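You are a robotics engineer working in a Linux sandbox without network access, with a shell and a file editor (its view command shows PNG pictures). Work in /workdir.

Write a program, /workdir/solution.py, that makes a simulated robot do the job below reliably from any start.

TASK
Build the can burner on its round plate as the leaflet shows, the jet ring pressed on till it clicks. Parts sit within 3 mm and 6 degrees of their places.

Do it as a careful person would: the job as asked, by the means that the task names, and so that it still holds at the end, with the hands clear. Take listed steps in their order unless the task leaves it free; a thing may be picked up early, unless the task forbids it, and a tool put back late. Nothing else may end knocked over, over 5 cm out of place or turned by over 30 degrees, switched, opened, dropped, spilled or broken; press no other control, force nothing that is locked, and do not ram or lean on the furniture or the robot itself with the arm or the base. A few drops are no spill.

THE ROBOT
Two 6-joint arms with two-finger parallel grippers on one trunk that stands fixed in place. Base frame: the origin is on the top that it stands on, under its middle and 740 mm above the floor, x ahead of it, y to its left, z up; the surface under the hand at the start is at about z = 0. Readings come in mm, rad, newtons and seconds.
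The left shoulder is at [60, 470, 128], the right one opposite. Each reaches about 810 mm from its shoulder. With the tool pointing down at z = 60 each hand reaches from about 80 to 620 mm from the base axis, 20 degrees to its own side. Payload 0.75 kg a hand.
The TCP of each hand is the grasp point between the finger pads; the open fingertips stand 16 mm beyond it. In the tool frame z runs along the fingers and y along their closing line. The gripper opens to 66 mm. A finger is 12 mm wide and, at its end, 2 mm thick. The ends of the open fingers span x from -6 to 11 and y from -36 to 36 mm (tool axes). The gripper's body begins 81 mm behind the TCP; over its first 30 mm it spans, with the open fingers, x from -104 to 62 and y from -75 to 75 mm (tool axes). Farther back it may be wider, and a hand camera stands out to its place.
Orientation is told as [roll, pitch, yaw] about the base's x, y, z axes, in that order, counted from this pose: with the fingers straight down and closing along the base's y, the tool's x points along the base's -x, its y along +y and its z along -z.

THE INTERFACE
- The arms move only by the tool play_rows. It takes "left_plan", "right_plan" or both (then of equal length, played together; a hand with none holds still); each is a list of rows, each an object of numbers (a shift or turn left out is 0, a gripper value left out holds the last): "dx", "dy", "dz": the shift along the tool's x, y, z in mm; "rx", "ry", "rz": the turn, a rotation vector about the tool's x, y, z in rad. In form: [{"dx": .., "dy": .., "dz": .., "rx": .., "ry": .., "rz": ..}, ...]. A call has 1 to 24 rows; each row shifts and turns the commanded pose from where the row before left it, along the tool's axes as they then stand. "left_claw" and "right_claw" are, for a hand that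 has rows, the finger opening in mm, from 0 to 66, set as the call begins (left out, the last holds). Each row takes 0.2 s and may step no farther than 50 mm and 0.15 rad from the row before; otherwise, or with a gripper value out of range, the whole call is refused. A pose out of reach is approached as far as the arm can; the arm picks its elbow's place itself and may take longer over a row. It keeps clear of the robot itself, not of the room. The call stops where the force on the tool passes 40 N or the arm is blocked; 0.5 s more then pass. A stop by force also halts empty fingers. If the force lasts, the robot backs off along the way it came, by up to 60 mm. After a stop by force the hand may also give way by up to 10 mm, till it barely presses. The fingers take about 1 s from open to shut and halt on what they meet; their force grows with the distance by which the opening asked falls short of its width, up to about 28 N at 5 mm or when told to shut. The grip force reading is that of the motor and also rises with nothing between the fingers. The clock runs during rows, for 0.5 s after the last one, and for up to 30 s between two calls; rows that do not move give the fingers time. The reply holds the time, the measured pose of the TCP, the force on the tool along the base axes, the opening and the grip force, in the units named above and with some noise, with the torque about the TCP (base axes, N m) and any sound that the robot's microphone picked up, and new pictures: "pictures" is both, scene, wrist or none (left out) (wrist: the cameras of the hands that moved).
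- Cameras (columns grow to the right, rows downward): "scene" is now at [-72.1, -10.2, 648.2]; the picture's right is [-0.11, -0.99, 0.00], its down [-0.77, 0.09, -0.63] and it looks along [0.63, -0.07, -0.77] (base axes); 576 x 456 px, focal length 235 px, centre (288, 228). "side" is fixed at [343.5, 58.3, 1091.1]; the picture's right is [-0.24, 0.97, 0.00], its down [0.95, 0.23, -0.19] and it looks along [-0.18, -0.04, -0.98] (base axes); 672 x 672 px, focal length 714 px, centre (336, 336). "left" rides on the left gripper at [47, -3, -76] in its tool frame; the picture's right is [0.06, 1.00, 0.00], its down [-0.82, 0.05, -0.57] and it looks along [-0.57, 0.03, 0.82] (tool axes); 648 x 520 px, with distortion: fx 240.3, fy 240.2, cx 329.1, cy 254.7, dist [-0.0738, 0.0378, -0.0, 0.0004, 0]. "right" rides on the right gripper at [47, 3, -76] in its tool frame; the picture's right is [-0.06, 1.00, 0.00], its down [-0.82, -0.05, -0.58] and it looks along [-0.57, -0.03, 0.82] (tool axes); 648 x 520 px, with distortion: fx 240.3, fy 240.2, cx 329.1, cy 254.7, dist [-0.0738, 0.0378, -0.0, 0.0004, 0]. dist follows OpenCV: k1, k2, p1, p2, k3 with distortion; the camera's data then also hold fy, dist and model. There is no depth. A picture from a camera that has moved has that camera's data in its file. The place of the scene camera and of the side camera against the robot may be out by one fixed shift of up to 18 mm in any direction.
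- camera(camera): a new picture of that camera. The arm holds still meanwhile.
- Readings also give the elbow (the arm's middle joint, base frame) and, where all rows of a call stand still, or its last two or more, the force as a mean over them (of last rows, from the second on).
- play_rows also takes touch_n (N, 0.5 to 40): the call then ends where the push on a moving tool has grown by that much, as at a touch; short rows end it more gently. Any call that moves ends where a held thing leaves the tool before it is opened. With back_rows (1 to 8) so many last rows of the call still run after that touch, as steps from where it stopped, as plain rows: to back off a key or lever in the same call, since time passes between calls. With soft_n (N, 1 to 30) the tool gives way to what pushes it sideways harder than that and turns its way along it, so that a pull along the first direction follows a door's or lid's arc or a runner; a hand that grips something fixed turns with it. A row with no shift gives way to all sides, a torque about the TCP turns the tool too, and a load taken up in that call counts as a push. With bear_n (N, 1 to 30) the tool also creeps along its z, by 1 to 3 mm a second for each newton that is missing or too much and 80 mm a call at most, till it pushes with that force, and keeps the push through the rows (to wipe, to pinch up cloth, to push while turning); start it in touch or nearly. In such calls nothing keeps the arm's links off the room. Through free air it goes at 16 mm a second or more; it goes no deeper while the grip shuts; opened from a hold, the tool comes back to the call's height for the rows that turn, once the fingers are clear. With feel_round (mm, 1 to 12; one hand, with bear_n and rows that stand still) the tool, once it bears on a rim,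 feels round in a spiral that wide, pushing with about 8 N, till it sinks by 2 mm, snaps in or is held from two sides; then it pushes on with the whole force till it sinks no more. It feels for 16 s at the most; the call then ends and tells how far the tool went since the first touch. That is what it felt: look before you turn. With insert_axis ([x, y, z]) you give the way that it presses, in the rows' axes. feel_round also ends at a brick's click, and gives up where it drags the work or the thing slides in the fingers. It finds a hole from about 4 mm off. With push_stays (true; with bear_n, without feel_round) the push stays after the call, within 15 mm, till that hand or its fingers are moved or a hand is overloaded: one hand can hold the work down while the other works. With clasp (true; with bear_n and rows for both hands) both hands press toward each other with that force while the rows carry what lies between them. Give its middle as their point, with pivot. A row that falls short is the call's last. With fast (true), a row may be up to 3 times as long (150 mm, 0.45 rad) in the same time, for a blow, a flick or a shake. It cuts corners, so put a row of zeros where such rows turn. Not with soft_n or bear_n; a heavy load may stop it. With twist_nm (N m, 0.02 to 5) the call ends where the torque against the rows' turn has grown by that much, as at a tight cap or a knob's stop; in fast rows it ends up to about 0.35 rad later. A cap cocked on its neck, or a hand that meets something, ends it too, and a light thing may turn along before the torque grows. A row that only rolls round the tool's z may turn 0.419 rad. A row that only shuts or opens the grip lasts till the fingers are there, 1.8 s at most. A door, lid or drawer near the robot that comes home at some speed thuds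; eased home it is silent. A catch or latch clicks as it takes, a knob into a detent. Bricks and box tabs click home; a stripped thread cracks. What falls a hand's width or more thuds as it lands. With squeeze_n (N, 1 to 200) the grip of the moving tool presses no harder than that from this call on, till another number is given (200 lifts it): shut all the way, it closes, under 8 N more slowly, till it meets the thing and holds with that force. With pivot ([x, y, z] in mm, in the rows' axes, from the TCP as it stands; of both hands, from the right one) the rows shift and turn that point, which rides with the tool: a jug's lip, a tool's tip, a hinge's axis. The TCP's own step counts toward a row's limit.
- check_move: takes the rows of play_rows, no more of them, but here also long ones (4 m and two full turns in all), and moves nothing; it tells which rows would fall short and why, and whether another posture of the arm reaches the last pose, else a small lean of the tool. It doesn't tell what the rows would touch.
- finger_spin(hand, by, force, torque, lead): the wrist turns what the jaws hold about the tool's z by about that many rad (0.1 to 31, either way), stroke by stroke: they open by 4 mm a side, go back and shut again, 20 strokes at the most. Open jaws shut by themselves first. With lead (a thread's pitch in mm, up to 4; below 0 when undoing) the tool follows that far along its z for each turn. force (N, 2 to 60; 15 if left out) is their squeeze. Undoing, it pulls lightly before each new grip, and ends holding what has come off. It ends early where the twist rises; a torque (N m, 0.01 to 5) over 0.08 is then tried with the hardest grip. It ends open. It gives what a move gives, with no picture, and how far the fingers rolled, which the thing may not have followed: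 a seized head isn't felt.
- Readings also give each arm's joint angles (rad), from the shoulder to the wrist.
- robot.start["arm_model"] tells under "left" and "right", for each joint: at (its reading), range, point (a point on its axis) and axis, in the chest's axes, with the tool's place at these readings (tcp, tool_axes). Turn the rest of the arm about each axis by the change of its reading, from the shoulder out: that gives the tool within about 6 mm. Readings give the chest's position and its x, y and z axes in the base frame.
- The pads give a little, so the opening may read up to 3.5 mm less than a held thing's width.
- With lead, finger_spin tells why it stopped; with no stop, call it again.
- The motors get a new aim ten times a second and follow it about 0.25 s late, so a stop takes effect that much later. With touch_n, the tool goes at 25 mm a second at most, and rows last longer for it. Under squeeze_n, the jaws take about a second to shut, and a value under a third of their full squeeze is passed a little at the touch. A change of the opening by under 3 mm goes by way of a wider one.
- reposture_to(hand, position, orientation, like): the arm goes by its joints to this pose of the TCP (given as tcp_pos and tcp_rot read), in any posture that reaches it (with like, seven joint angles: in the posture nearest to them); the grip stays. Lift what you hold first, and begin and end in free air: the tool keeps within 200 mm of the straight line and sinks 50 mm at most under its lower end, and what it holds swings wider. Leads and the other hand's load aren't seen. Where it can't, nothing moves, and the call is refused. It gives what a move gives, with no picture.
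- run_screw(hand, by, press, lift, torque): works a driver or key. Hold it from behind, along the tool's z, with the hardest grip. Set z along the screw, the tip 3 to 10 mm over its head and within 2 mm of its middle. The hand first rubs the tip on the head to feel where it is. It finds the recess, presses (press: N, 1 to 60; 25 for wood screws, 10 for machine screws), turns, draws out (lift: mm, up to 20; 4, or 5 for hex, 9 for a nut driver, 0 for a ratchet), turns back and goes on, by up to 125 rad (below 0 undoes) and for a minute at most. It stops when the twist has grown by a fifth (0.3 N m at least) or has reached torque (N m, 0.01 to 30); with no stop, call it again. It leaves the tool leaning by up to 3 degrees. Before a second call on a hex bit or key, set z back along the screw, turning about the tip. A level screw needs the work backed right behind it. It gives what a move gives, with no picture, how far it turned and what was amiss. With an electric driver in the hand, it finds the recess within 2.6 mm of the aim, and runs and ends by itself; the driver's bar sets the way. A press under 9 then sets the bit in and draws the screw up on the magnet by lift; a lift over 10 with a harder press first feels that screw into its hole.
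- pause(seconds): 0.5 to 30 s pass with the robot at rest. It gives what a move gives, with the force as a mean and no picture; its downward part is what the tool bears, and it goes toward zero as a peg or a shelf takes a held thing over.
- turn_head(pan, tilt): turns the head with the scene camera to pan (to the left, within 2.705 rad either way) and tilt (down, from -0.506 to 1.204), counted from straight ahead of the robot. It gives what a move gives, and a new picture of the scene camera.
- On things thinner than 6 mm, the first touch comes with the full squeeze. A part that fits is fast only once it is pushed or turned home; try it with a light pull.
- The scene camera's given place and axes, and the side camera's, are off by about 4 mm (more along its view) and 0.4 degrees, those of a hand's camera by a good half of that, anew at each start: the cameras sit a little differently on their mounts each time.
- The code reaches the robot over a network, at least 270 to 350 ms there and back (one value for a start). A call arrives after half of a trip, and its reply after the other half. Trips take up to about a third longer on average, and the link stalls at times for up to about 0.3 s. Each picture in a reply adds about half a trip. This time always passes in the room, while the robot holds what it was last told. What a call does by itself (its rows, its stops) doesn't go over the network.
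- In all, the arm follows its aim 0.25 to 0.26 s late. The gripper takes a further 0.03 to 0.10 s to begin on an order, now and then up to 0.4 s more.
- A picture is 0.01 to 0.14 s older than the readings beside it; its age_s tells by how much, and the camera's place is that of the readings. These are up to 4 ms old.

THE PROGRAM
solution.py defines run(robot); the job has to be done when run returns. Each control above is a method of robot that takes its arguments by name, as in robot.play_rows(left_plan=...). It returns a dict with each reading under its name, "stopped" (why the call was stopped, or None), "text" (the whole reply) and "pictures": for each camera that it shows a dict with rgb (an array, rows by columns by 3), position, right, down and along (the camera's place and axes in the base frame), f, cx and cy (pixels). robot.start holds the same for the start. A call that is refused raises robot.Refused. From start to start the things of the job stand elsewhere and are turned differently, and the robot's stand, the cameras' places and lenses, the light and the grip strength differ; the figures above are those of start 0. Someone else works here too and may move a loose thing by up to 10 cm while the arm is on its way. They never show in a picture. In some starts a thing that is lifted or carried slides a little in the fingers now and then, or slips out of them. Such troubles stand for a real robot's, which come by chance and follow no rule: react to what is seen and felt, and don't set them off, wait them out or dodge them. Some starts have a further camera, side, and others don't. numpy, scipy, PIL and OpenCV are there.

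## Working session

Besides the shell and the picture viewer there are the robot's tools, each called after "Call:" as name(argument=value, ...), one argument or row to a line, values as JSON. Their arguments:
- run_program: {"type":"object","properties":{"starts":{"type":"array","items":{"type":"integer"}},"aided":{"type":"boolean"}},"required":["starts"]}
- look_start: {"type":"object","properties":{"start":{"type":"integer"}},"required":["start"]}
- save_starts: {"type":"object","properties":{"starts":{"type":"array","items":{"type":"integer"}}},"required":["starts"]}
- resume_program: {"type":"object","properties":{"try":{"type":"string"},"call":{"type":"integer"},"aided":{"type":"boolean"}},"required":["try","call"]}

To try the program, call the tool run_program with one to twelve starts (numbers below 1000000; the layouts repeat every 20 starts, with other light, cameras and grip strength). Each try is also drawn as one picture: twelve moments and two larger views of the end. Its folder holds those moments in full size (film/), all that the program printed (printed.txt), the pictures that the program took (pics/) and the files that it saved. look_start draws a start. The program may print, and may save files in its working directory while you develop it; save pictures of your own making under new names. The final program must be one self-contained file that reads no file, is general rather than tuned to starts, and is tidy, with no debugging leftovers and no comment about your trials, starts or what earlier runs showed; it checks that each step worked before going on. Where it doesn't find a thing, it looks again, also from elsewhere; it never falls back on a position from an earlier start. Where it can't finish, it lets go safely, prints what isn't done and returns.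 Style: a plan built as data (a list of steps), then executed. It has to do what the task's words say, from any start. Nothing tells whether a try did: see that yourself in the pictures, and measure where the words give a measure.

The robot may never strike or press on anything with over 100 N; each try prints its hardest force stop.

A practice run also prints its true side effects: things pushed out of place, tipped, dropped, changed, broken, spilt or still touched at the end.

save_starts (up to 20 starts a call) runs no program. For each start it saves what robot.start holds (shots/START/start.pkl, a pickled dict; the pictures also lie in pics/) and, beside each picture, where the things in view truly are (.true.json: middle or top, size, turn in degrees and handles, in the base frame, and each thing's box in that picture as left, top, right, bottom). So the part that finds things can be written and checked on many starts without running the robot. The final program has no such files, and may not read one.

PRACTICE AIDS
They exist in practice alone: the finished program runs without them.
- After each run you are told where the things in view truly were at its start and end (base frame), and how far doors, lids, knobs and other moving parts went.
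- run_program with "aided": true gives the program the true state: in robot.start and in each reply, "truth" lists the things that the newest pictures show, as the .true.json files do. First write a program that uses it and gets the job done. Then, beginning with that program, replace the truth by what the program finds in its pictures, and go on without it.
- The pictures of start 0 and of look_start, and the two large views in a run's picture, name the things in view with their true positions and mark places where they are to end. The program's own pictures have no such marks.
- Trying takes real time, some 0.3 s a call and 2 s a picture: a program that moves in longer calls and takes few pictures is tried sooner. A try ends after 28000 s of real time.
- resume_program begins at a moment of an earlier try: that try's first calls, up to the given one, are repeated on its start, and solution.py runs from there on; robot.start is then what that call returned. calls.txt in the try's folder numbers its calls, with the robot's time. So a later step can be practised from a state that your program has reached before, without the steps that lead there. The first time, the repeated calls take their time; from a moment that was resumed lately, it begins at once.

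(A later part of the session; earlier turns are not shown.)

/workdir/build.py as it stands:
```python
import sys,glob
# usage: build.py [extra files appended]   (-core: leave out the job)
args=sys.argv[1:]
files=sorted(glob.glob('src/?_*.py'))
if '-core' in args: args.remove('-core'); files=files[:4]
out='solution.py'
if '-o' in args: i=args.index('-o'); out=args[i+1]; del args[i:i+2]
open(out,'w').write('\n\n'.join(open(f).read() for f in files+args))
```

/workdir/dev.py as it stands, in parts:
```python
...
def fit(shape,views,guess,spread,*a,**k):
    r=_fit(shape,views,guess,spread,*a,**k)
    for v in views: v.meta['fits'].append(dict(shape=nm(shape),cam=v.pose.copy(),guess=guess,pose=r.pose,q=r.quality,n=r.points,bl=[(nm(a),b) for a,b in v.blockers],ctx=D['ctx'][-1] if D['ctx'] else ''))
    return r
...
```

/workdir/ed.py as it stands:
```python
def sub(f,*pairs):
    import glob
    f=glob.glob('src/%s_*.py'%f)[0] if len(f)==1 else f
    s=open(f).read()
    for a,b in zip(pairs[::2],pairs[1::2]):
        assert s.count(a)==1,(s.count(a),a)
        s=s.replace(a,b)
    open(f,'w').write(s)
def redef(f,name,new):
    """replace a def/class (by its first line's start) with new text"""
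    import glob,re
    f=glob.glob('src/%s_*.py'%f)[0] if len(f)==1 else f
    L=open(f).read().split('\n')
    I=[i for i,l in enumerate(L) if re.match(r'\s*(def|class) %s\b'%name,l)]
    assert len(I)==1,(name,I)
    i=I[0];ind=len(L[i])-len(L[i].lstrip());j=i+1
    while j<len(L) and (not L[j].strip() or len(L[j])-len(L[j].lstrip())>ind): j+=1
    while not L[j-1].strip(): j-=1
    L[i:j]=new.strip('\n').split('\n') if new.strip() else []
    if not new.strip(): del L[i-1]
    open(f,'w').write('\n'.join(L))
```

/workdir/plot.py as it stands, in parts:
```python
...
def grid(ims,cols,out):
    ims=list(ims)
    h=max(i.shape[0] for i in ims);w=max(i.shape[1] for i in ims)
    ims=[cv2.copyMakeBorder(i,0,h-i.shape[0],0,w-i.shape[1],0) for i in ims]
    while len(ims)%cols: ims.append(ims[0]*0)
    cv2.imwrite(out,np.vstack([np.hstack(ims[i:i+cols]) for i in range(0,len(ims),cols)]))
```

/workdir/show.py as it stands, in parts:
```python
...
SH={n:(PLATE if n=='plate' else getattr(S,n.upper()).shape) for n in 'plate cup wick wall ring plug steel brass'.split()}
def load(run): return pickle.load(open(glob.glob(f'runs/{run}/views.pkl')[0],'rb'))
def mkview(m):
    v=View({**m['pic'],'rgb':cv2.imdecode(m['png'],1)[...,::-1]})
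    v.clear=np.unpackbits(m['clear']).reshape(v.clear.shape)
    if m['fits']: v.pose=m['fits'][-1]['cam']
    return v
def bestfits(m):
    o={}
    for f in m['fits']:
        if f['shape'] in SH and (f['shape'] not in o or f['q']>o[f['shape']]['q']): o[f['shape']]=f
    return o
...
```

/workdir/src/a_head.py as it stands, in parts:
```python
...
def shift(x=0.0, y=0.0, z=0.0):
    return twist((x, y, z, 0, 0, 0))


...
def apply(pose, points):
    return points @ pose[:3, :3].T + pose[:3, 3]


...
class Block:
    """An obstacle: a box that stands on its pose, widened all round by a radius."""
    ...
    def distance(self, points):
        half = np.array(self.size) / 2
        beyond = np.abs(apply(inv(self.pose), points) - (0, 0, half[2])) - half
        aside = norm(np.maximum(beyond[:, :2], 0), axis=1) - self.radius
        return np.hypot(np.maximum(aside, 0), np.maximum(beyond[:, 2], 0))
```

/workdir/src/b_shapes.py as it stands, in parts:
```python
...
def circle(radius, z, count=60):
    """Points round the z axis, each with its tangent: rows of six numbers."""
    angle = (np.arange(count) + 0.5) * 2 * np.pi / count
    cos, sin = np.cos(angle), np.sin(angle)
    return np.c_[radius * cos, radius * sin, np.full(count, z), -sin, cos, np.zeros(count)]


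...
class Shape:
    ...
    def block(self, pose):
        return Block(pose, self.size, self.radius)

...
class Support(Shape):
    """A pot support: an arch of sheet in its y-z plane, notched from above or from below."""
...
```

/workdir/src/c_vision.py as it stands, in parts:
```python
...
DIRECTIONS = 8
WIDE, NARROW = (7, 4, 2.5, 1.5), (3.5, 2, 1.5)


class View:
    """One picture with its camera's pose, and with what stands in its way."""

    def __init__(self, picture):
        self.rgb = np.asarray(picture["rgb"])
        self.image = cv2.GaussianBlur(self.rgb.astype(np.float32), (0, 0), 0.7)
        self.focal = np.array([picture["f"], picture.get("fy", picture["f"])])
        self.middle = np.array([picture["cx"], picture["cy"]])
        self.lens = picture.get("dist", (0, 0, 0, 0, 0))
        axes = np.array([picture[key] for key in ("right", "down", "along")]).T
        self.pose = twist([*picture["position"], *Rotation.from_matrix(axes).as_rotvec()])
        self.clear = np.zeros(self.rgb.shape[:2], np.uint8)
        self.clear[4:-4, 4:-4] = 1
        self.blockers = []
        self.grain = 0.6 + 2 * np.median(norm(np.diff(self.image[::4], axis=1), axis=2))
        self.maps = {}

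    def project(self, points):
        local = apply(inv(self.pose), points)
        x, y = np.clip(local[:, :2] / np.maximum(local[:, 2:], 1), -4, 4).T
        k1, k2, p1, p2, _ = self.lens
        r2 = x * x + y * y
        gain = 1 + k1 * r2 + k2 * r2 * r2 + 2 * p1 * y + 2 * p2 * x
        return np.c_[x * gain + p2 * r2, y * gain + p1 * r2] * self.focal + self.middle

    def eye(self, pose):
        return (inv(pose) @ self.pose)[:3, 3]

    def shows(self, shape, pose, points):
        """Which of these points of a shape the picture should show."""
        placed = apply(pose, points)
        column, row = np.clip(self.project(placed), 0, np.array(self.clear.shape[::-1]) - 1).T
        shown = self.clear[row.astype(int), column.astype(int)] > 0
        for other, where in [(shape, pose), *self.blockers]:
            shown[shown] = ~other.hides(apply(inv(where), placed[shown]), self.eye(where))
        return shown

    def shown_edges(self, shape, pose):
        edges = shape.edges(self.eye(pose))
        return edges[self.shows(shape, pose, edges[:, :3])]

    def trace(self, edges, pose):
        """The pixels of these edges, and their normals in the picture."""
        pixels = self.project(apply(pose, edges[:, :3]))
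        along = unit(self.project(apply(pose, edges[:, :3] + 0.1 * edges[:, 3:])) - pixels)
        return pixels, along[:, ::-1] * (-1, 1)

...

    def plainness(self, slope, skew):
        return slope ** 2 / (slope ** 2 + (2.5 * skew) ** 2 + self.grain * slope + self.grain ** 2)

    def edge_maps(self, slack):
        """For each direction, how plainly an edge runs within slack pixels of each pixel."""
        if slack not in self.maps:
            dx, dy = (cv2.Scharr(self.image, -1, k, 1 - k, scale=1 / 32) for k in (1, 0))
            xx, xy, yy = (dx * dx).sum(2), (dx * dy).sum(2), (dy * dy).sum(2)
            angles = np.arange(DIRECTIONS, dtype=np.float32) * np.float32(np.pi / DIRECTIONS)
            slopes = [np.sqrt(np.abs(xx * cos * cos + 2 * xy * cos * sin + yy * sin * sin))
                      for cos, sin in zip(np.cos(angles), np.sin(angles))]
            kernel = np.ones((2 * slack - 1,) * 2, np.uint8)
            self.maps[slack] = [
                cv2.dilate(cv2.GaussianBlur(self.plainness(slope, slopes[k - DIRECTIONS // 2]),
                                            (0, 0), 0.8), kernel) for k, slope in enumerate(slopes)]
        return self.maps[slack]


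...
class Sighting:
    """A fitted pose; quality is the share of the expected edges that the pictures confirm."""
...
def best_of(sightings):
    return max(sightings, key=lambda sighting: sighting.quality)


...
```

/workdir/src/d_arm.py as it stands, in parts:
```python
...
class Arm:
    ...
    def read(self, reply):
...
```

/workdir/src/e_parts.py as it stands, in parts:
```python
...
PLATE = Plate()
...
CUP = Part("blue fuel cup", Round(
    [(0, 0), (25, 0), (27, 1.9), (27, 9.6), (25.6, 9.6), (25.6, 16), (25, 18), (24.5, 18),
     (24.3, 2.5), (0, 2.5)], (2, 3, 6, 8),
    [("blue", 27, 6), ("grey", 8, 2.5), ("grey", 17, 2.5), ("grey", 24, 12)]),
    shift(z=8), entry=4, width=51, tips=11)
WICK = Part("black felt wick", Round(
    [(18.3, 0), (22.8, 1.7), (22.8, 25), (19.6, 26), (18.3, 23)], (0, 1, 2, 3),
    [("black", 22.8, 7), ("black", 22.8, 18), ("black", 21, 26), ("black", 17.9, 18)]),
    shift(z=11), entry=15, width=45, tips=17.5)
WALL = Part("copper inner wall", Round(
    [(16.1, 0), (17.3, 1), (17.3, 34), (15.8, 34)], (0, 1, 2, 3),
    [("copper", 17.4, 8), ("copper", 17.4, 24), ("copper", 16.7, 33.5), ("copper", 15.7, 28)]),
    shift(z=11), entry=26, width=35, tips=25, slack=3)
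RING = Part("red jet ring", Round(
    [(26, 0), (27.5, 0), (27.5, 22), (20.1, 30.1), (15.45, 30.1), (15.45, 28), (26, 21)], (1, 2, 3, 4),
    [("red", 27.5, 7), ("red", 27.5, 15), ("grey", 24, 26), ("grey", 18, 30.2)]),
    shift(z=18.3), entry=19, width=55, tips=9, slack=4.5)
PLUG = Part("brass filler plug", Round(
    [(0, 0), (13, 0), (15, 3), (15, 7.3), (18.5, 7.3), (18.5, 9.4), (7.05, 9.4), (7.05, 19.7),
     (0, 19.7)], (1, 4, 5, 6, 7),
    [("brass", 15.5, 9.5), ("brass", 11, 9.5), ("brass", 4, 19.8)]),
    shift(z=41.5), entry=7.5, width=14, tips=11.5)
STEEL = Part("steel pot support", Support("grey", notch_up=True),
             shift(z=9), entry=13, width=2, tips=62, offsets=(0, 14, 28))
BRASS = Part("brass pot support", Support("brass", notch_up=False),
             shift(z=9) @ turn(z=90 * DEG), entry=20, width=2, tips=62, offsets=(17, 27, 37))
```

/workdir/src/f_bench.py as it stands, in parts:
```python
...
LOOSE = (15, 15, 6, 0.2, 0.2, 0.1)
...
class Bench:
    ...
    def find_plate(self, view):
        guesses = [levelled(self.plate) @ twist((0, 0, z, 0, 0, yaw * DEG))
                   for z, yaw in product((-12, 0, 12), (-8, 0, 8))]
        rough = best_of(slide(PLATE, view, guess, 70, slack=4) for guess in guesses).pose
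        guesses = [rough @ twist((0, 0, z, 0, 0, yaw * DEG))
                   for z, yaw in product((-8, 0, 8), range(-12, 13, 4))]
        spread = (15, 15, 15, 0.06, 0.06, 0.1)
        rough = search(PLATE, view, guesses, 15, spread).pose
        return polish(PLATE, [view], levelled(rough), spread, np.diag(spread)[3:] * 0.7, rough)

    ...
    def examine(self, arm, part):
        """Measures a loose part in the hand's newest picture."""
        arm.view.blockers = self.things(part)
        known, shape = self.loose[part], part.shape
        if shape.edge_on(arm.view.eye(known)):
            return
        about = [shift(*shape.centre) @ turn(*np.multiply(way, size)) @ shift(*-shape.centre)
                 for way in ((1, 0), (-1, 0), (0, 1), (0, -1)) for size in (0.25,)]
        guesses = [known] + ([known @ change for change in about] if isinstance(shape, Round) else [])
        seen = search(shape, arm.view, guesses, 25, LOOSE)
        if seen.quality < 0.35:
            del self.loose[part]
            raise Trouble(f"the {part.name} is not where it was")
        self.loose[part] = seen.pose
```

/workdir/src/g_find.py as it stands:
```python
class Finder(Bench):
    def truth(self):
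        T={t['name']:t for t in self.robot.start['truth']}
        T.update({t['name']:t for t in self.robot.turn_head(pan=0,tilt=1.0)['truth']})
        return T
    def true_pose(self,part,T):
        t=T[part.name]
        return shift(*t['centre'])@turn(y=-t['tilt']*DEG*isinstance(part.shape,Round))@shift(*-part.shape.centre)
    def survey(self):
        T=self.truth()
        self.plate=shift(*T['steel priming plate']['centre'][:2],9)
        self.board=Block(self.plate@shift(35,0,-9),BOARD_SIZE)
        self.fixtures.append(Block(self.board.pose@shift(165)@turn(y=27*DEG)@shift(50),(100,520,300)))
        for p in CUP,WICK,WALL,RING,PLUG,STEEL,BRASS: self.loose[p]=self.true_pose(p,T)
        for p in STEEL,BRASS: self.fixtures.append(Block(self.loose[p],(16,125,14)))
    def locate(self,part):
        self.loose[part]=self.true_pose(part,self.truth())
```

View /workdir/v/a.png

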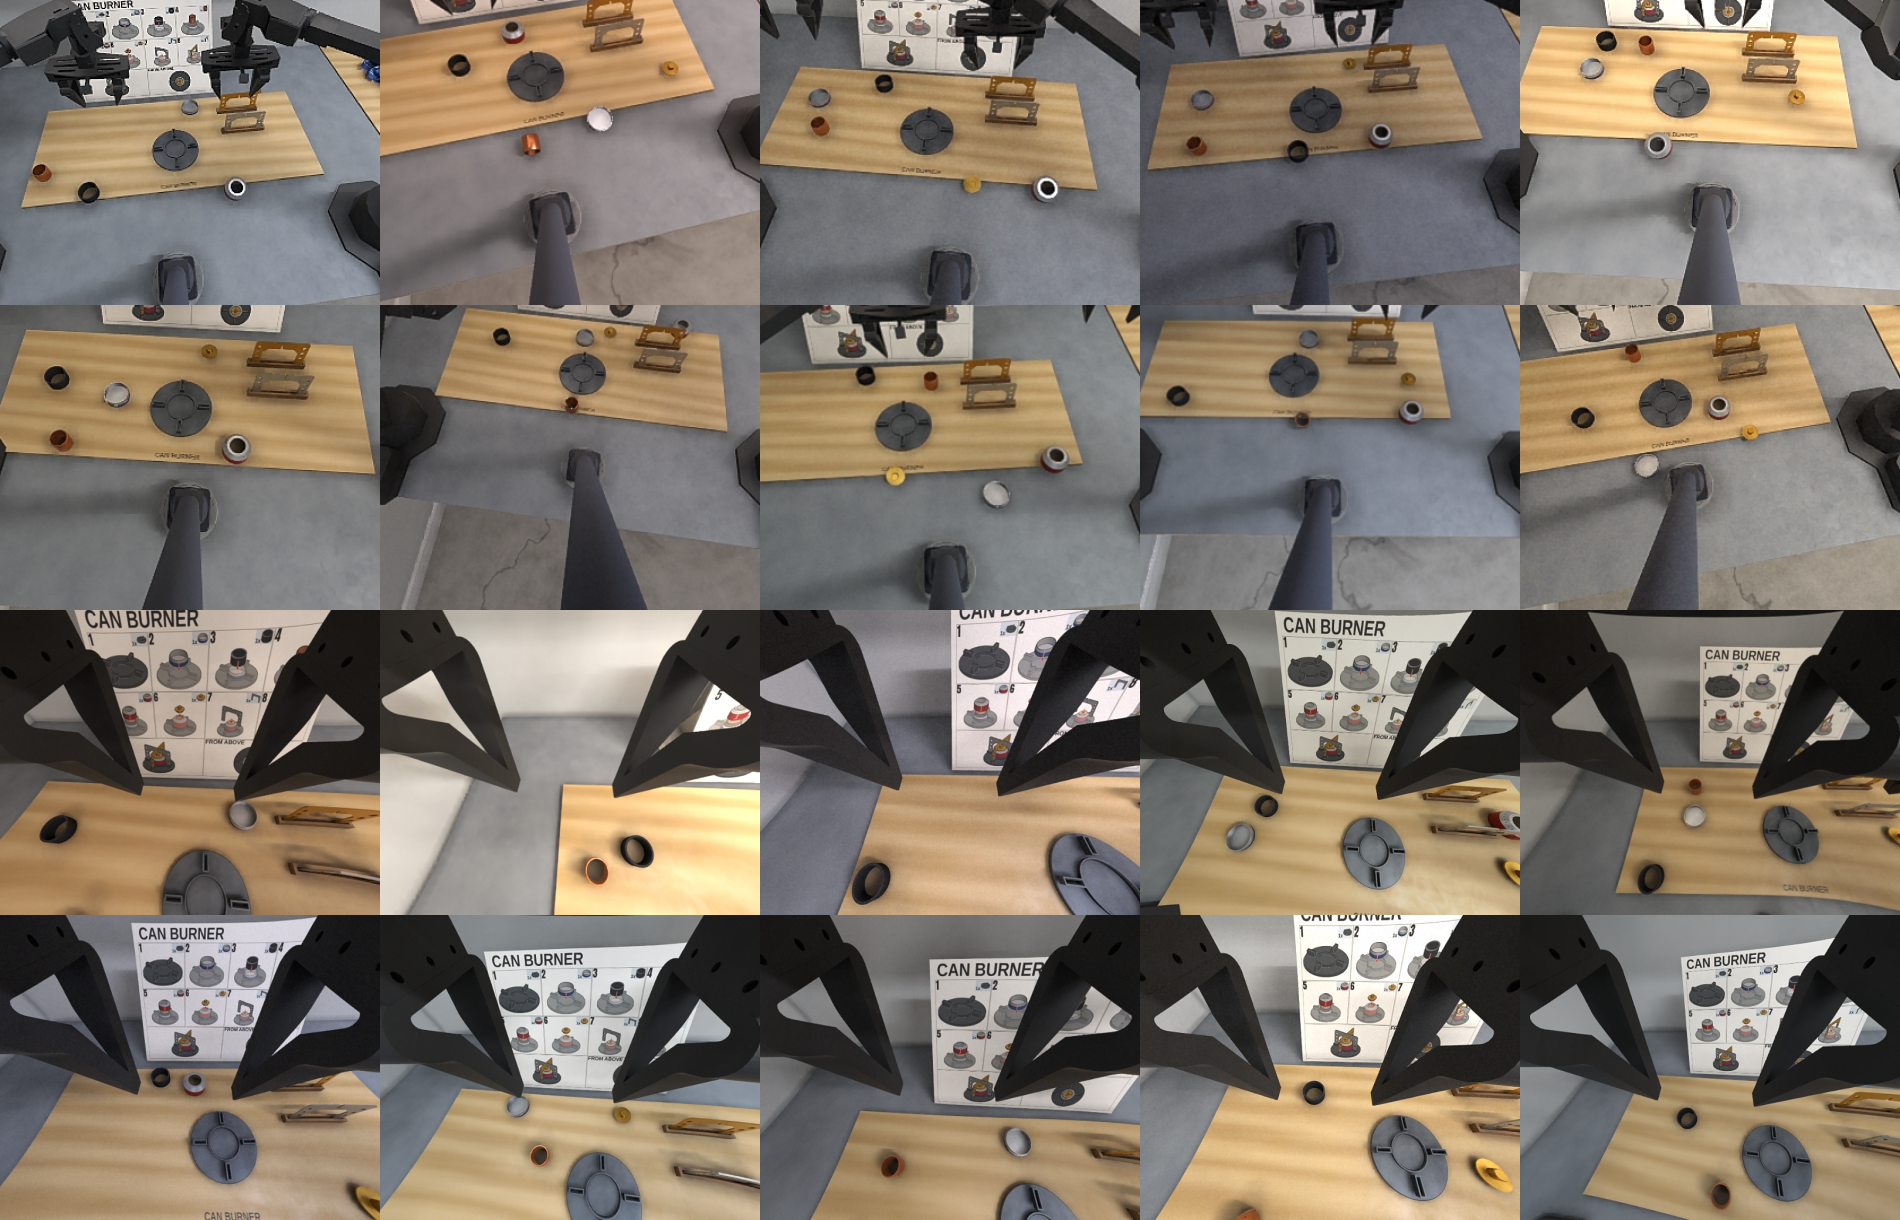

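```bash
cd /workdir && cat > col.py <<'E'
from show import *
import json
PARTS=dict(cup=CUP,wick=WICK,wall=WALL,ring=RING,plug=PLUG,steel=STEEL,brass=BRASS)
def feats(v,px):
    im=np.log(v.image+6);ref=np.percentile(im[...,1][v.clear>0],80)
    px=np.clip(np.round(px).astype(int),0,np.array(im.shape[1::-1])-1);c=im[px[:,1],px[:,0]]
    return np.c_[c[:,0]-c[:,1],c[:,2]-c[:,1],c[:,1]-ref]
R={}
for r in sorted(glob.glob('runs/016*')):
    for m in load(r[5:])[::3]:
        v=None
        for n,f in bestfits(m).items():
            if f['q']>.5 and f['ctx'] in('examine','sight','find_plate'):
                v=v or mkview(m);v.pose=f['cam'];v.blockers=[(SH[a],b) for a,b in f['bl'] if a in SH]
                for i,(c,p) in enumerate(SH[n].paint):
                    p=p[v.shows(SH[n],f['pose'],p)]
                    if len(p): R.setdefault((n,c),[]).append(feats(v,v.project(apply(f['pose'],p))))
                if n=='plate': R.setdefault(('board',''),[]).append(feats(v,v.project(apply(f['pose'],circle(80,0,20)[:,:3]))))
for s in range(20):
    st=pickle.load(open(f'shots/{s}/start.pkl','rb'));v=View(st['pictures']['scene'])
    T=json.load(open(glob.glob(f'shots/{s}/**/*scene*.true.json',recursive=True)[0]))
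    T=T if isinstance(T,list) else T['things']
    for t in T:
        for n,p in PARTS.items():
            if p.name==t['name'] and n not in('steel','brass'): R.setdefault(('S '+n,''),[]).append(feats(v,v.project(circle(8,0,8)[:,:3]+t['centre'])))
for k,L in sorted(R.items()):
    a=np.vstack(L);print('%-16s'%' '.join(k),len(a),*np.round(np.percentile(a,[8,30,50,70,92],axis=0).T,2))
E
python3 col.py
```

```text
S cup            160 [-0.04  0.02  0.04  0.06  0.1 ] [-0.07 -0.03 -0.    0.03  0.06] [-0.59 -0.27 -0.19 -0.02  0.26]
S plug           160 [0.13 0.21 0.25 0.32 0.38] [-0.96 -0.81 -0.67 -0.41 -0.2 ] [-0.58 -0.4  -0.26 -0.1   0.09]
S ring           160 [-0.04 -0.    0.04  0.08  0.22] [-0.32 -0.06 -0.01  0.01  0.08] [-1.65 -1.05 -0.34 -0.14  0.1 ]
S wall           160 [0.2  0.38 0.53 0.6  0.69] [-0.79 -0.63 -0.5  -0.4  -0.11] [-1.43 -0.89 -0.78 -0.61 -0.26]
S wick           160 [0.05 0.11 0.15 0.19 0.25] [-0.35 -0.25 -0.2  -0.11 -0.02] [-1.75 -1.46 -1.2  -0.95 -0.64]
board            360 [0.11 0.16 0.18 0.21 0.25] [-0.39 -0.34 -0.3  -0.26 -0.16] [-1.31 -0.16 -0.09 -0.04  0.02]
brass brass      155 [0.37 0.41 0.43 0.44 0.47] [-1.22 -1.12 -1.08 -0.99 -0.85] [-0.97 -0.74 -0.62 -0.56 -0.49]
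cup blue         105 [-0.32 -0.06  0.03  0.1   0.17] [-0.14  0.03  0.17  0.34  0.62] [-2.34 -1.39 -1.2  -1.03 -0.5 ]
cup grey         648 [-0.02  0.    0.03  0.05  0.09] [-0.07 -0.04 -0.    0.02  0.08] [-0.96 -0.49 -0.33 -0.18  0.08]
plate slate      1595 [-0.03 -0.01  0.    0.02  0.07] [-0.04  0.    0.03  0.07  0.1 ] [-1.06 -0.84 -0.76 -0.68 -0.38]
plug brass       651 [0.25 0.29 0.32 0.36 0.41] [-1.01 -0.91 -0.85 -0.81 -0.75] [-0.7  -0.46 -0.23 -0.07  0.12]
ring grey        599 [-0.01  0.02  0.04  0.07  0.15] [-0.16 -0.05 -0.02  0.01  0.04] [-0.53 -0.37 -0.27 -0.09  0.26]
ring red         260 [0.18 0.47 0.67 0.83 1.04] [-0.39 -0.3  -0.1  -0.05  0.01] [-1.71 -1.4  -1.21 -0.99 -0.58]
steel grey       1239 [0.07 0.12 0.14 0.16 0.21] [-0.27 -0.2  -0.16 -0.12 -0.02] [-0.99 -0.78 -0.66 -0.57 -0.47]
wall copper      616 [0.34 0.45 0.52 0.62 0.83] [-0.83 -0.6  -0.5  -0.4  -0.26] [-1.8  -1.25 -0.9  -0.65 -0.12]
wick black       565 [0.   0.05 0.08 0.12 0.19] [-0.23 -0.09 -0.03  0.02  0.08] [-2.68 -2.2  -1.76 -1.34 -1.14]
```

```bash
cd /workdir && cat > moves.py <<'E'
from show import *
np.set_printoptions(precision=0,suppress=True)
for r in sorted(sum([glob.glob(f'runs/{a}/views.pkl') for a in sys.argv[1:]],[])):
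    last={}
    for m in load(r.split('/')[1]):
        for t in m['truth'] or []:
            c=np.array(t.get('centre',[0,0,0]));n=t['name'];cam=np.array(m['pic']['position'])
            if n in last and norm(c-last[n][0])>15 and 'insert' not in m['ctx'] and abs(c[2]-last[n][0][2])<12: print(r.split('/')[1],n,last[n][0],'->',c,'calls',last[n][1],m['n'],m['ctx'],'cam',cam)
            last[n]=(c,m['n'])
E
python3 moves.py '*'
```

```text
010_start1 blue fuel cup [385. -42.  18.] -> [380.  32.  18.] calls 15 19 ['pick', 'travel'] cam [359.  16. 141.]
016_start1 black felt wick [339. 301.  22.] -> [283. 357.  22.] calls 33 35 ['pick', 'travel', 'follow'] cam [280. 326. 150.]
016_start4 blue fuel cup [381. 365.  18.] -> [436. 402.  18.] calls 15 18 ['pick', 'travel', 'follow'] cam [315. 385. 141.]
016_start9 black felt wick [219. 289.  22.] -> [247. 194.  22.] calls 31 33 ['pick', 'travel', 'follow'] cam [230. 354. 151.]
```

```bash
cd /workdir && cp src/g_find.py old_g_find_truth.py && python3 - <<'E'
from ed import *
sub('c','''WIDE, NARROW = (7, 4, 2.5, 1.5), (3.5, 2, 1.5)
''','''WIDE, NARROW = (7, 4, 2.5, 1.5), (3.5, 2, 1.5)
COLOURS = {  # logarithms of red / green, blue / green and brightness, and their spreads
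    "black": ((0.08, -0.07, -2.1), (0.18, 0.25, 0.7)),
    "blue": ((-0.05, 0.25, -1.2), (0.22, 0.35, 0.8)),
    "brass": ((0.35, -0.95, -0.35), (0.15, 0.27, 0.7)),
    "copper": ((0.58, -0.52, -0.9), (0.18, 0.26, 0.9)),
    "red": ((0.75, -0.12, -1.2), (0.32, 0.25, 0.9)),
    "silver": ((0.04, -0.02, -0.25), (0.11, 0.14, 0.6)),
    "slate": ((0.0, 0.04, -0.8), (0.11, 0.14, 0.5)),
    "steel": ((0.12, -0.14, -0.65), (0.12, 0.15, 0.35)),
}
''','''        self.maps = {}
''','''        self.maps = {}
        self.light = np.percentile(self.image[::4, ::4, 1], 85)
''','''        column, row = np.clip(self.project(placed), 0, np.array(self.clear.shape[::-1]) - 1).T
        shown = self.clear[row.astype(int), column.astype(int)] > 0
''','''        shown = self.clear[self.cells(placed)] > 0
''','''    def eye(self, pose):''','''    def cells(self, points):
        """The rows and the columns of these points, kept within the picture."""
        pixels = np.clip(self.project(points.reshape(-1, 3)) + 0.5, 0, np.array(self.clear.shape[::-1]) - 1)
        return tuple(pixels.astype(int).T[::-1].reshape(2, *points.shape[:-1]))

    def eye(self, pose):''','''    def plainness(self, slope, skew):''','''    def likeness(self, colour, values):
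        red, green, blue = np.moveaxis(np.log(values + 6.0), -1, 0)
        tones = np.stack([red - green, blue - green, green - np.log(self.light + 6)], axis=-1)
        middle, spread = COLOURS[colour]
        return np.exp(-np.square((tones - middle) / spread).sum(-1) / 2)

    def colour_match(self, shape, pose):
        """How well the picture has a shape's colours where it should (0..1)."""
        shown = [(colour, points[self.shows(shape, pose, points)]) for colour, points in shape.paint]
        return np.concatenate([self.likeness(colour, self.image[self.cells(apply(pose, points))])
                               for colour, points in shown] + [[0]]).mean()

    def plainness(self, slope, skew):''','''            self.maps[slack] = [
''','''            self.maps[slack] = np.array([
''','for k, slope in enumerate(slopes)]','for k, slope in enumerate(slopes)])')
redef('c','gather','''
def lattice(reach, spacing):
    """Shifts in even steps, out to a reach along each axis."""
    steps = [np.arange(-(far // spacing), far // spacing + 1) * spacing for far in reach]
    return np.stack(np.meshgrid(*steps, indexing="ij"), axis=-1).reshape(-1, 3)
''')
redef('c','slide','''
def slide(shape, view, pose, shifts, slack=2):
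    """Tries a shape at each of the shifts, and returns the one that suits the picture best."""
    edges = view.shown_edges(shape, pose)
    if len(edges) < 30:
        return Sighting(pose)
    edges = edges[::len(edges) // 110 + 1]
    normals = view.trace(edges, pose)[1]
    directions = np.round(np.arctan2(normals[:, 1], normals[:, 0]) * DIRECTIONS / np.pi).astype(int)
    cells = view.cells(apply(pose, edges[:, :3]) + shifts[:, None])
    scores = view.edge_maps(slack)[(directions % DIRECTIONS, *cells)].mean(1)
    return Sighting(shift(*shifts[scores.argmax()]) @ pose, scores.max(), len(edges))
''')
redef('c','search','''
def search(shape, view, guesses, shifts, spread, keep=4):
    """The best fit of a shape at any of the shifts from any of the guessed poses."""
    slid = sorted((slide(shape, view, guess, shifts) for guess in guesses), key=lambda s: -s.quality)
    return best_of(fit(shape, [view], found.pose, spread) for found in slid[:keep])
''')
s=open('src/e_parts.py').read().replace('Support("grey"','Support("steel"').replace('"grey"','"silver"');open('src/e_parts.py','w').write(s)
sub('f','slide(PLATE, view, guess, 70, slack=4) for guess in guesses).pose','slide(PLATE, view, guess, lattice((52, 52, 0), 4), slack=4) for guess in guesses).pose',
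'search(PLATE, view, guesses, 15, spread)','search(PLATE, view, guesses, lattice((10, 10, 0), 1.6), spread)',
'search(shape, arm.view, guesses, 25, LOOSE)','search(shape, arm.view, guesses, lattice((12, 12, 0), 1.2), LOOSE)')
open('src/g_find.py','w').write('''# ---------------------------------------------------------------- finding things

GROUND = np.stack(np.meshgrid(np.arange(0, 640, 2.5), np.arange(-540, 560, 2.5), 20), axis=-1)[:, :, 0]


def blobs(shape, view, blocks):
    """The spots, clear of the blocks, where a shape's colours stand out from what is around them."""
    cells = view.cells(GROUND)
    plan = view.image[cells].astype(np.uint8)
    odd = np.log((plan + 6.0) / (cv2.medianBlur(plan, 45 if shape is not PLATE else 91) + 6.0))
    odd = norm(odd - 0.65 * odd.mean(2, keepdims=True), axis=2)
    score = np.max([view.likeness(colour, plan) for colour in {colour for colour, _ in shape.paint}], axis=0)
    score *= view.clear[cells] * odd ** 2 / (odd ** 2 + 0.02)
    score = cv2.GaussianBlur(score, (0, 0), (shape.radius or 30) / 5)
    peaks = (score == cv2.dilate(score, np.ones((21, 21)))) & (score > 0.03)
    spots = GROUND[peaks][np.argsort(-score[peaks])]
    return spots[np.all([block.distance(spots) > 8 for block in blocks], axis=0)]


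class Finder(Bench):
    """Finds the plate and the loose parts."""

    def survey(self): pass
''')
E
python3 build.py dev.py
cat > ev1.py <<'E'
from show import *
import json,time
np.set_printoptions(precision=2,suppress=True,linewidth=200)
SHN={'steel priming plate':('plate',PLATE),**{p.name:(n,p.shape) for n,p in dict(cup=CUP,wick=WICK,wall=WALL,ring=RING,plug=PLUG,steel=STEEL,brass=BRASS).items()}}
def heads():
    for s in range(20):
        st=pickle.load(open(f'shots/{s}/start.pkl','rb'));v=View(st['pictures']['scene'])
        T=json.load(open(glob.glob(f'shots/{s}/**/*scene*.true.json',recursive=True)[0]))
        T=T if isinstance(T,list) else T['things']
        yield s,v,{t['name']:np.array(t['centre']) for t in T if t['name'] in SHN}
def fixtures(pl): return [Block(shift(),(0,0,400),55)]+[Block(shift(60,y),(0,0,100),105) for y in(470,-470)]+[Block(shift(pl[0]+35+175+200,0),(400,3000,300)),Block(shift(*pl[:2]),(0,0,30),50)]
if __name__=='__main__':
  for s,v,T in heads():
    o=[]
    for k,(n,sh) in SHN.items():
        if k not in T: continue
        F=fixtures(T['steel priming plate'])
        b=blobs(sh,v,F[:3] if n=='plate' else F);d=norm(b[:,:2]-T[k][:2],axis=1)
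        o.append('%s %d/%.0f'%(n,d.argmin(),d.min()))
    print(s,*o)
E
time python3 ev1.py
```

```text
0 plate 0/8 cup 0/7 wick 0/21 wall 0/7 ring 4/41 plug 1/74 steel 2/52 brass 1/54
1 plate 0/11 cup 0/15 wick 0/28 wall 0/10 ring 1/10 plug 0/14 steel 10/51 brass 2/61
2 plate 0/9 cup 3/11 wick 0/13 wall 0/3 ring 5/11 plug 0/8 steel 14/36 brass 2/45
3 plate 0/5 cup 4/9 wick 2/12 wall 0/7 ring 6/23 plug 2/6 steel 18/40 brass 1/43
4 plate 0/17 cup 0/21 wick 0/36 wall 0/21 ring 2/44 plug 2/22 steel 8/64 brass 0/67
5 plate 0/21 cup 11/30 wick 0/31 wall 0/19 ring 5/23 plug 1/19 steel 7/53 brass 1/50
6 plate 0/13 cup 0/13 wick 0/19 wall 0/10 ring 4/21 plug 0/14 steel 6/57 brass 2/63
7 plate 0/15 cup 0/12 wick 0/30 wall 7/18 ring 1/18 plug 0/15 steel 4/49 brass 0/63
8 plate 0/15 cup 0/20 wick 0/37 wall 0/17 ring 2/32 plug 0/16 steel 10/61 brass 3/70
9 plate 0/24 cup 0/19 wick 0/12 wall 0/23 ring 6/30 plug 0/21 steel 6/36 brass 2/29
10 plate 0/6 cup 1/12 wick 0/26 wall 0/8 ring 3/20 plug 0/4 steel 10/46 brass 2/47
11 plate 0/14 cup 3/22 wick 0/25 wall 0/16 ring 0/16 plug 0/13 steel 0/57 brass 1/56
12 plate 0/11 cup 0/11 wick 1/21 wall 0/14 ring 12/77 plug 0/9 steel 10/38 brass 2/52
13 plate 0/16 cup 3/21 wick 1/15 wall 0/17 ring 1/10 plug 2/14 steel 0/25 brass 1/40
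14 plate 0/12 cup 0/11 wick 0/38 wall 0/16 ring 1/11 plug 2/17 steel 6/71 brass 3/65
15 plate 0/12 cup 1/12 wick 0/22 wall 0/13 ring 3/35 plug 2/9 steel 2/49 brass 1/41
16 plate 0/21 cup 0/21 wick 0/41 wall 6/30 ring 1/22 plug 0/16 steel 5/64 brass 3/73
17 plate 0/8 cup 3/4 wick 0/12 wall 0/10 ring 5/27 plug 0/7 steel 10/36 brass 2/49
18 plate 0/18 cup 1/15 wick 0/34 wall 0/18 ring 2/19 plug 0/18 steel 14/47 brass 1/57
19 plate 0/4 cup 4/16 wick 0/15 wall 0/6 ring 0/12 plug 2/8 steel 1/45 brass 1/64
real	0m5.496s
user	0m10.312s
sys	0m0.447s
```

```bash
cd /workdir && cat > t.py <<'E'
from ev1 import *
ims=[]
for s,v,T in heads():
    if s not in (2,5,7): continue
    cells=v.cells(GROUND);plan=v.image[cells].astype(np.uint8)
    odd=np.log((plan+6.)/(cv2.medianBlur(plan,45)+6.));odd=norm(odd-0.65*odd.mean(2,keepdims=True),axis=2);o=odd**2/(odd**2+.02)
    f=lambda a:np.ascontiguousarray(np.swapaxes(a,0,1)[::-1,::-1])
    g=lambda a:f(np.repeat((a*255).astype(np.uint8)[...,None],3,2))
    ims+=[f(plan[...,::-1]),g(o),g(o*v.likeness('silver',plan)),g(o*v.likeness('copper' if s==7 else 'steel',plan))]
grid(ims,4,'v/a.png')
E
python3 t.py
```

```text
(no output)
```

View /workdir/v/a.png

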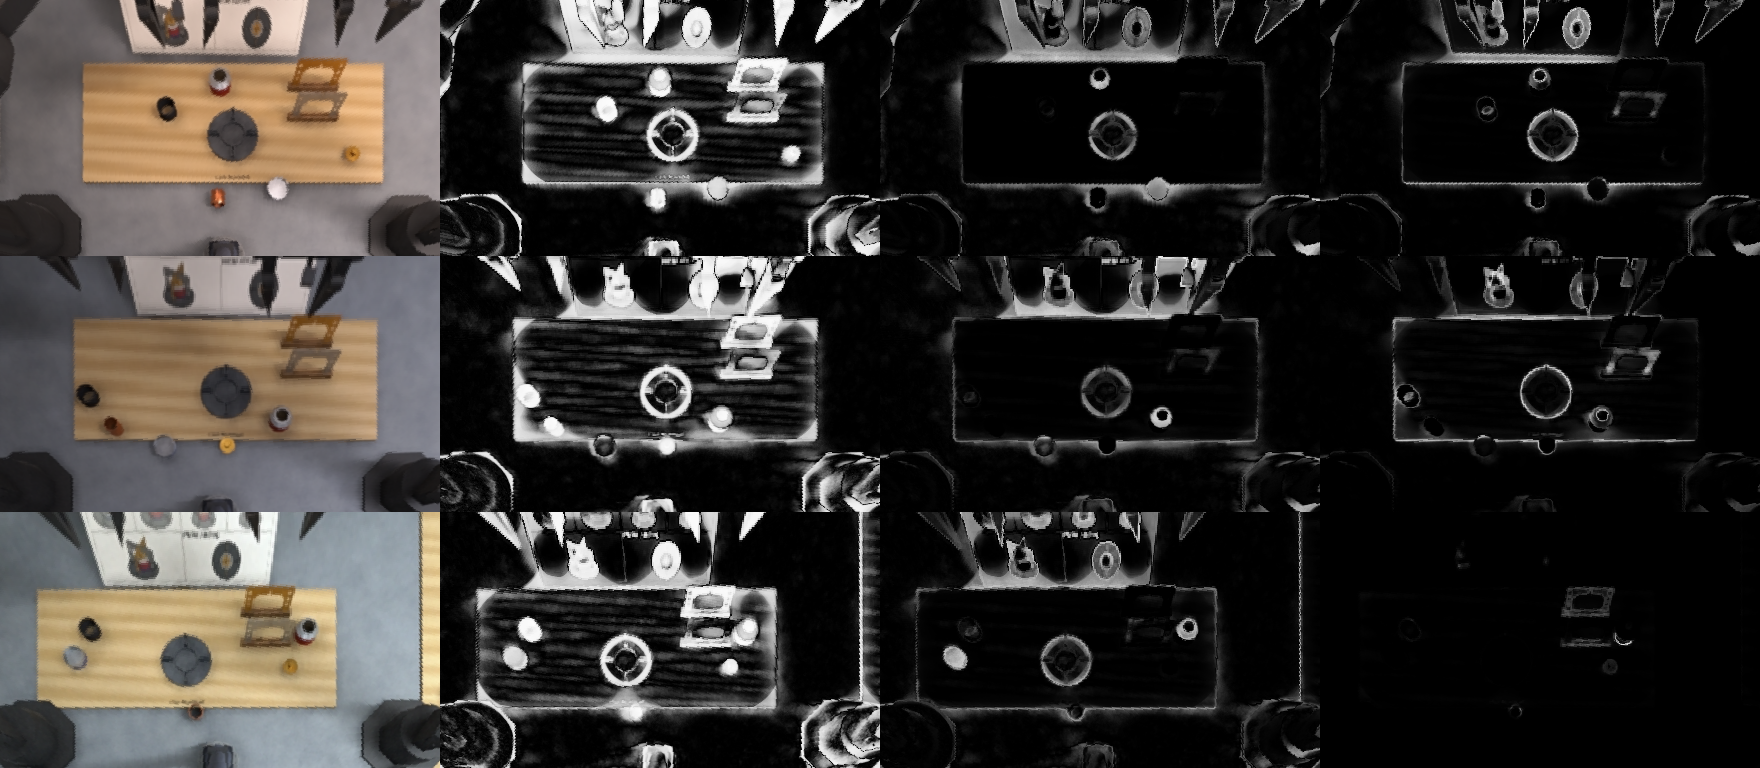

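```bash
cd /workdir && python3 - <<'E'
from ed import *
open('src/g_find.py','w').write('''# ---------------------------------------------------------------- finding things

GROUND = np.stack(np.meshgrid(np.arange(0, 600, 2.5), np.arange(-540, 560, 2.5), 0), axis=-1)[:, :, 0]


def spots(shape, view, blocks):
    """Places clear of the blocks that have a shape's colours and edges all ways round, best first."""
    height = np.vstack([points for _, points in shape.paint])[:, 2].mean() + 6
    ground = GROUND + (0, 0, height)
    pixels = view.project(ground.reshape(-1, 3)).reshape(*ground.shape[:2], 2)
    plan = cv2.remap(view.image, pixels.astype(np.float32), None, cv2.INTER_LINEAR)
    free = np.all([block.distance(GROUND.reshape(-1, 3)) > 4 for block in blocks], axis=0)
    free = free.reshape(ground.shape[:2]) * view.clear[view.cells(ground)]

    def around(values):
        return cv2.GaussianBlur(values * free, (0, 0), (shape.radius or 40) / 3.3)

    dx, dy = (cv2.Scharr(np.log(plan + 20), -1, k, 1 - k, scale=1 / 32) for k in (1, 0))
    xx, xy, yy = (dx * dx).sum(2), (dx * dy).sum(2), (dy * dy).sum(2)
    xx, xy, yy = (around(term / (xx + yy + 0.01)) for term in (xx, xy, yy))
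    score = (xx + yy - np.hypot(xx - yy, 2 * xy)) * around(
        np.max([view.likeness(colour, plan) for colour in dict(shape.paint)], axis=0))
    peaks = (score == cv2.dilate(score, np.ones((21, 21)))) & (score > 0.001)
    return GROUND[peaks][np.argsort(-score[peaks])] + (0, 0, 6)


class Finder(Bench):
    """Finds the plate and the loose parts."""

    def survey(self): pass
''')
sub('ev1.py','b=blobs(','b=spots(','(0,0,30),50)','(0,0,30),68)','''        F=fixtures(T['steel priming plate'])''','''        F=fixtures(T['steel priming plate'])
        if n=='plate':
            p=search(PLATE,v,[shift(*x) for x in spots(PLATE,v,F[:3])[:3]],lattice((25,25,0),2.5),(15,15,1,.01,.01,.1),2);o.append('q%.2f c%.2f'%(p.quality,v.colour_match(PLATE,p.pose)))
            v.pose=shift(*T[k][:2]-p.pose[:2,3])@v.pose''')
E
python3 build.py dev.py; time python3 ev1.py
```

```text
0 q0.63 c0.81 plate 1/3 cup 2/23 wick 0/5 wall 0/7 ring 0/5 plug 1/53 steel 5/32 brass 1/25
1 q0.52 c0.72 plate 0/2 cup 2/13 wick 0/2 wall 0/8 ring 0/5 plug 1/1 steel 6/36 brass 0/33
2 q0.57 c0.65 plate 0/3 cup 0/18 wick 0/5 wall 0/15 ring 3/5 plug 0/2 steel 12/35 brass 0/35
3 q0.59 c0.66 plate 0/2 cup 1/15 wick 1/1 wall 0/7 ring 0/11 plug 2/8 steel 14/34 brass 1/30
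4 q0.56 c0.85 plate 0/2 cup 3/3 wick 0/3 wall 0/5 ring 0/9 plug 2/2 steel 3/33 brass 0/30
5 q0.54 c0.84 plate 0/5 cup 2/18 wick 0/11 wall 0/10 ring 0/4 plug 1/4 steel 2/37 brass 0/20
6 q0.54 c0.84 plate 1/6 cup 2/2 wick 0/2 wall 0/8 ring 0/4 plug 1/5 steel 3/31 brass 1/25
7 q0.56 c0.79 plate 0/4 cup 2/9 wick 0/5 wall 6/7 ring 0/8 plug 1/6 steel 2/43 brass 0/28
8 q0.62 c0.80 plate 2/2 cup 2/6 wick 1/6 wall 0/9 ring 0/14 plug 1/0 steel 6/39 brass 1/33
9 q0.56 c0.84 plate 1/3 cup 1/4 wick 0/4 wall 0/7 ring 0/15 plug 0/2 steel 5/31 brass 0/33
10 q0.57 c0.84 plate 0/2 cup 1/6 wick 0/8 wall 0/0 ring 0/14 plug 1/4 steel 3/38 brass 1/36
11 q0.53 c0.85 plate 2/3 cup 2/10 wick 0/4 wall 1/11 ring 0/2 plug 1/4 steel 3/34 brass 0/34
12 q0.60 c0.72 plate 1/4 cup 2/9 wick 0/3 wall 0/3 ring 1/10 plug 0/2 steel 5/38 brass 0/33
13 q0.22 c0.35 plate 0/95 cup 16/35 wick 17/63 wall 4/20 ring 26/61 plug 2/173 steel 13/71 brass 0/486
14 q0.57 c0.82 plate 0/3 cup 1/19 wick 0/8 wall 0/5 ring 0/13 plug 2/4 steel 3/40 brass 1/35
15 q0.52 c0.85 plate 0/3 cup 1/14 wick 0/7 wall 0/4 ring 0/7 plug 1/4 steel 1/37 brass 1/30
16 q0.45 c0.84 plate 2/4 cup 3/6 wick 0/11 wall 5/5 ring 0/6 plug 1/7 steel 0/45 brass 0/42
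17 q0.55 c0.82 plate 0/4 cup 1/12 wick 0/8 wall 0/4 ring 0/11 plug 1/2 steel 3/35 brass 1/33
18 q0.55 c0.73 plate 0/8 cup 0/20 wick 0/7 wall 0/1 ring 1/5 plug 1/2 steel 10/37 brass 0/38
19 q0.58 c0.72 plate 1/4 cup 2/5 wick 0/4 wall 0/4 ring 0/3 plug 2/4 steel 0/33 brass 0/20
real	0m12.250s
user	0m23.361s
sys	0m0.203s
```

```bash
cd /workdir && python3 - <<'E'
from ed import *
sub('g','''class Finder(Bench):''','''def detect(shape, view, blocks):
    """Where a shape may stand, with qualities that count both edges and colours, best first."""
    reach = 22 if shape.radius else 45
    found = []
    for spot in spots(shape, view, blocks)[:16]:
        seen = search(shape, view, [shift(*spot)], lattice((reach, reach, 0), 2.2), UPRIGHT)
        seen.quality *= view.colour_match(shape, seen.pose)
        found.append(seen)
    return sorted(found, key=lambda seen: -seen.quality)


class Finder(Bench):''','''

def spots(''','''UPRIGHT = (10, 10, 2, 0.05, 0.05, 0.05)


def spots(''')
E
python3 build.py dev.py
cat > ev2.py <<'E'
from ev1 import *
S.fit=S._fit
for s,v,T in heads():
    o=[]
    for k,(n,sh) in SHN.items():
        if k not in T: continue
        F=fixtures(T['steel priming plate'])
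        L=detect(sh,v,F[:3]+[Block(shift(700),(460,3000,10))] if n=='plate' else F)
        if n=='plate': v.pose=shift(*T[k][:2]-L[0].pose[:2,3])@v.pose
        d=[norm(apply(x.pose,sh.centre)[:2]-T[k][:2]) for x in L]
        t=[(x,e) for x,e in zip(L,d) if e<20];f=[x for x,e in zip(L,d) if e>=20]
        o.append('%s %2d/%2d%s'%(n[:3],t[0][0].quality*100 if t else 0,f[0].quality*100,' ' if d[0]<20 else '*'))
    print('%2d'%s,*o)
E
time python3 ev2.py
```

```text
 0 pla 50/ 9  cup 41/21  wic 29/ 5  wal 42/ 3  rin 29/20  plu  0/12* ste 35/ 9  bra 38/ 1 
 1 pla 37/ 9  cup 41/15  wic 16/ 5  wal 39/ 7  rin 33/16  plu 39/10  ste 22/18  bra 35/ 2 
 2 pla 37/ 7  cup 30/24  wic 17/ 6  wal 21/10  rin 28/13  plu 46/ 4  ste 20/17  bra 33/ 4 
 3 pla 39/ 6  cup 39/19  wic 17/13  wal 42/ 7  rin 37/19  plu  7/17* ste 16/18* bra 35/ 2 
 4 pla  0/47* cup 38/19  wic 22/ 8  wal 44/ 5  rin 24/17  plu 23/11  ste 37/11  bra 45/ 3 
 5 pla 46/ 8  cup 41/20  wic 30/ 5  wal 35/ 8  rin 42/22  plu 33/ 2  ste 37/15  bra 34/ 4 
 6 pla 46/ 8  cup 40/18  wic 24/ 4  wal 28/ 6  rin 41/18  plu 35/ 3  ste 31/11  bra 38/ 0 
 7 pla 43/ 5  cup 43/21  wic 25/ 3  wal  1/ 3* rin 31/20  plu 37/ 3  ste 28/ 7  bra 46/ 2 
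 8 pla 50/ 8  cup 46/27  wic 27/12  wal 43/ 7  rin 42/18  plu 44/16  ste 29/10  bra 46/ 6 
 9 pla 46/ 7  cup 45/35  wic 23/ 5  wal 38/ 6  rin 43/19  plu 33/ 4  ste 31/10  bra 43/ 4 
10 pla 49/ 7  cup 45/16  wic 28/ 3  wal 44/ 6  rin 46/21  plu 49/ 8  ste 24/18  bra 40/ 6 
11 pla 45/ 7  cup 41/25  wic 28/ 4  wal 31/ 6  rin 39/19  plu 43/ 3  ste 40/ 7  bra 36/ 1 
12 pla 43/ 7  cup 45/11  wic 16/ 8  wal 17/ 8  rin 19/16  plu 46/11  ste 23/14  bra 30/ 8 
13 pla 36/ 8  cup 30/21  wic 25/ 3  wal 34/ 2  rin 45/11  plu 32/12  ste 39/ 6  bra 52/ 4 
14 pla 46/ 8  cup 44/15  wic 24/ 4  wal 35/ 5  rin 44/20  plu 21/ 5  ste 29/11  bra 38/ 3 
15 pla 44/ 9  cup 34/19  wic 23/ 3  wal 39/ 4  rin 15/16* plu 26/ 4  ste 33/ 9  bra 39/ 1 
16 pla  0/40* cup 33/24  wic 27/ 4  wal  2/ 5* rin 42/17  plu 34/ 2  ste 42/ 8  bra 26/ 2 
17 pla 45/10  cup 44/25  wic 23/ 4  wal 28/ 7  rin 39/18  plu 46/ 4  ste 32/15  bra 37/ 3 
18 pla 39/ 8  cup 35/22  wic 21/ 3  wal 33/ 6  rin 38/19  plu 50/10  ste  9/19* bra 35/ 3 
19 pla 41/ 5  cup 32/18  wic 27/ 3  wal 27/ 3  rin 35/11  plu 23/ 4  ste 45/ 7  bra 46/ 1 
real	0m48.298s
user	1m19.251s
sys	0m0.438s
```

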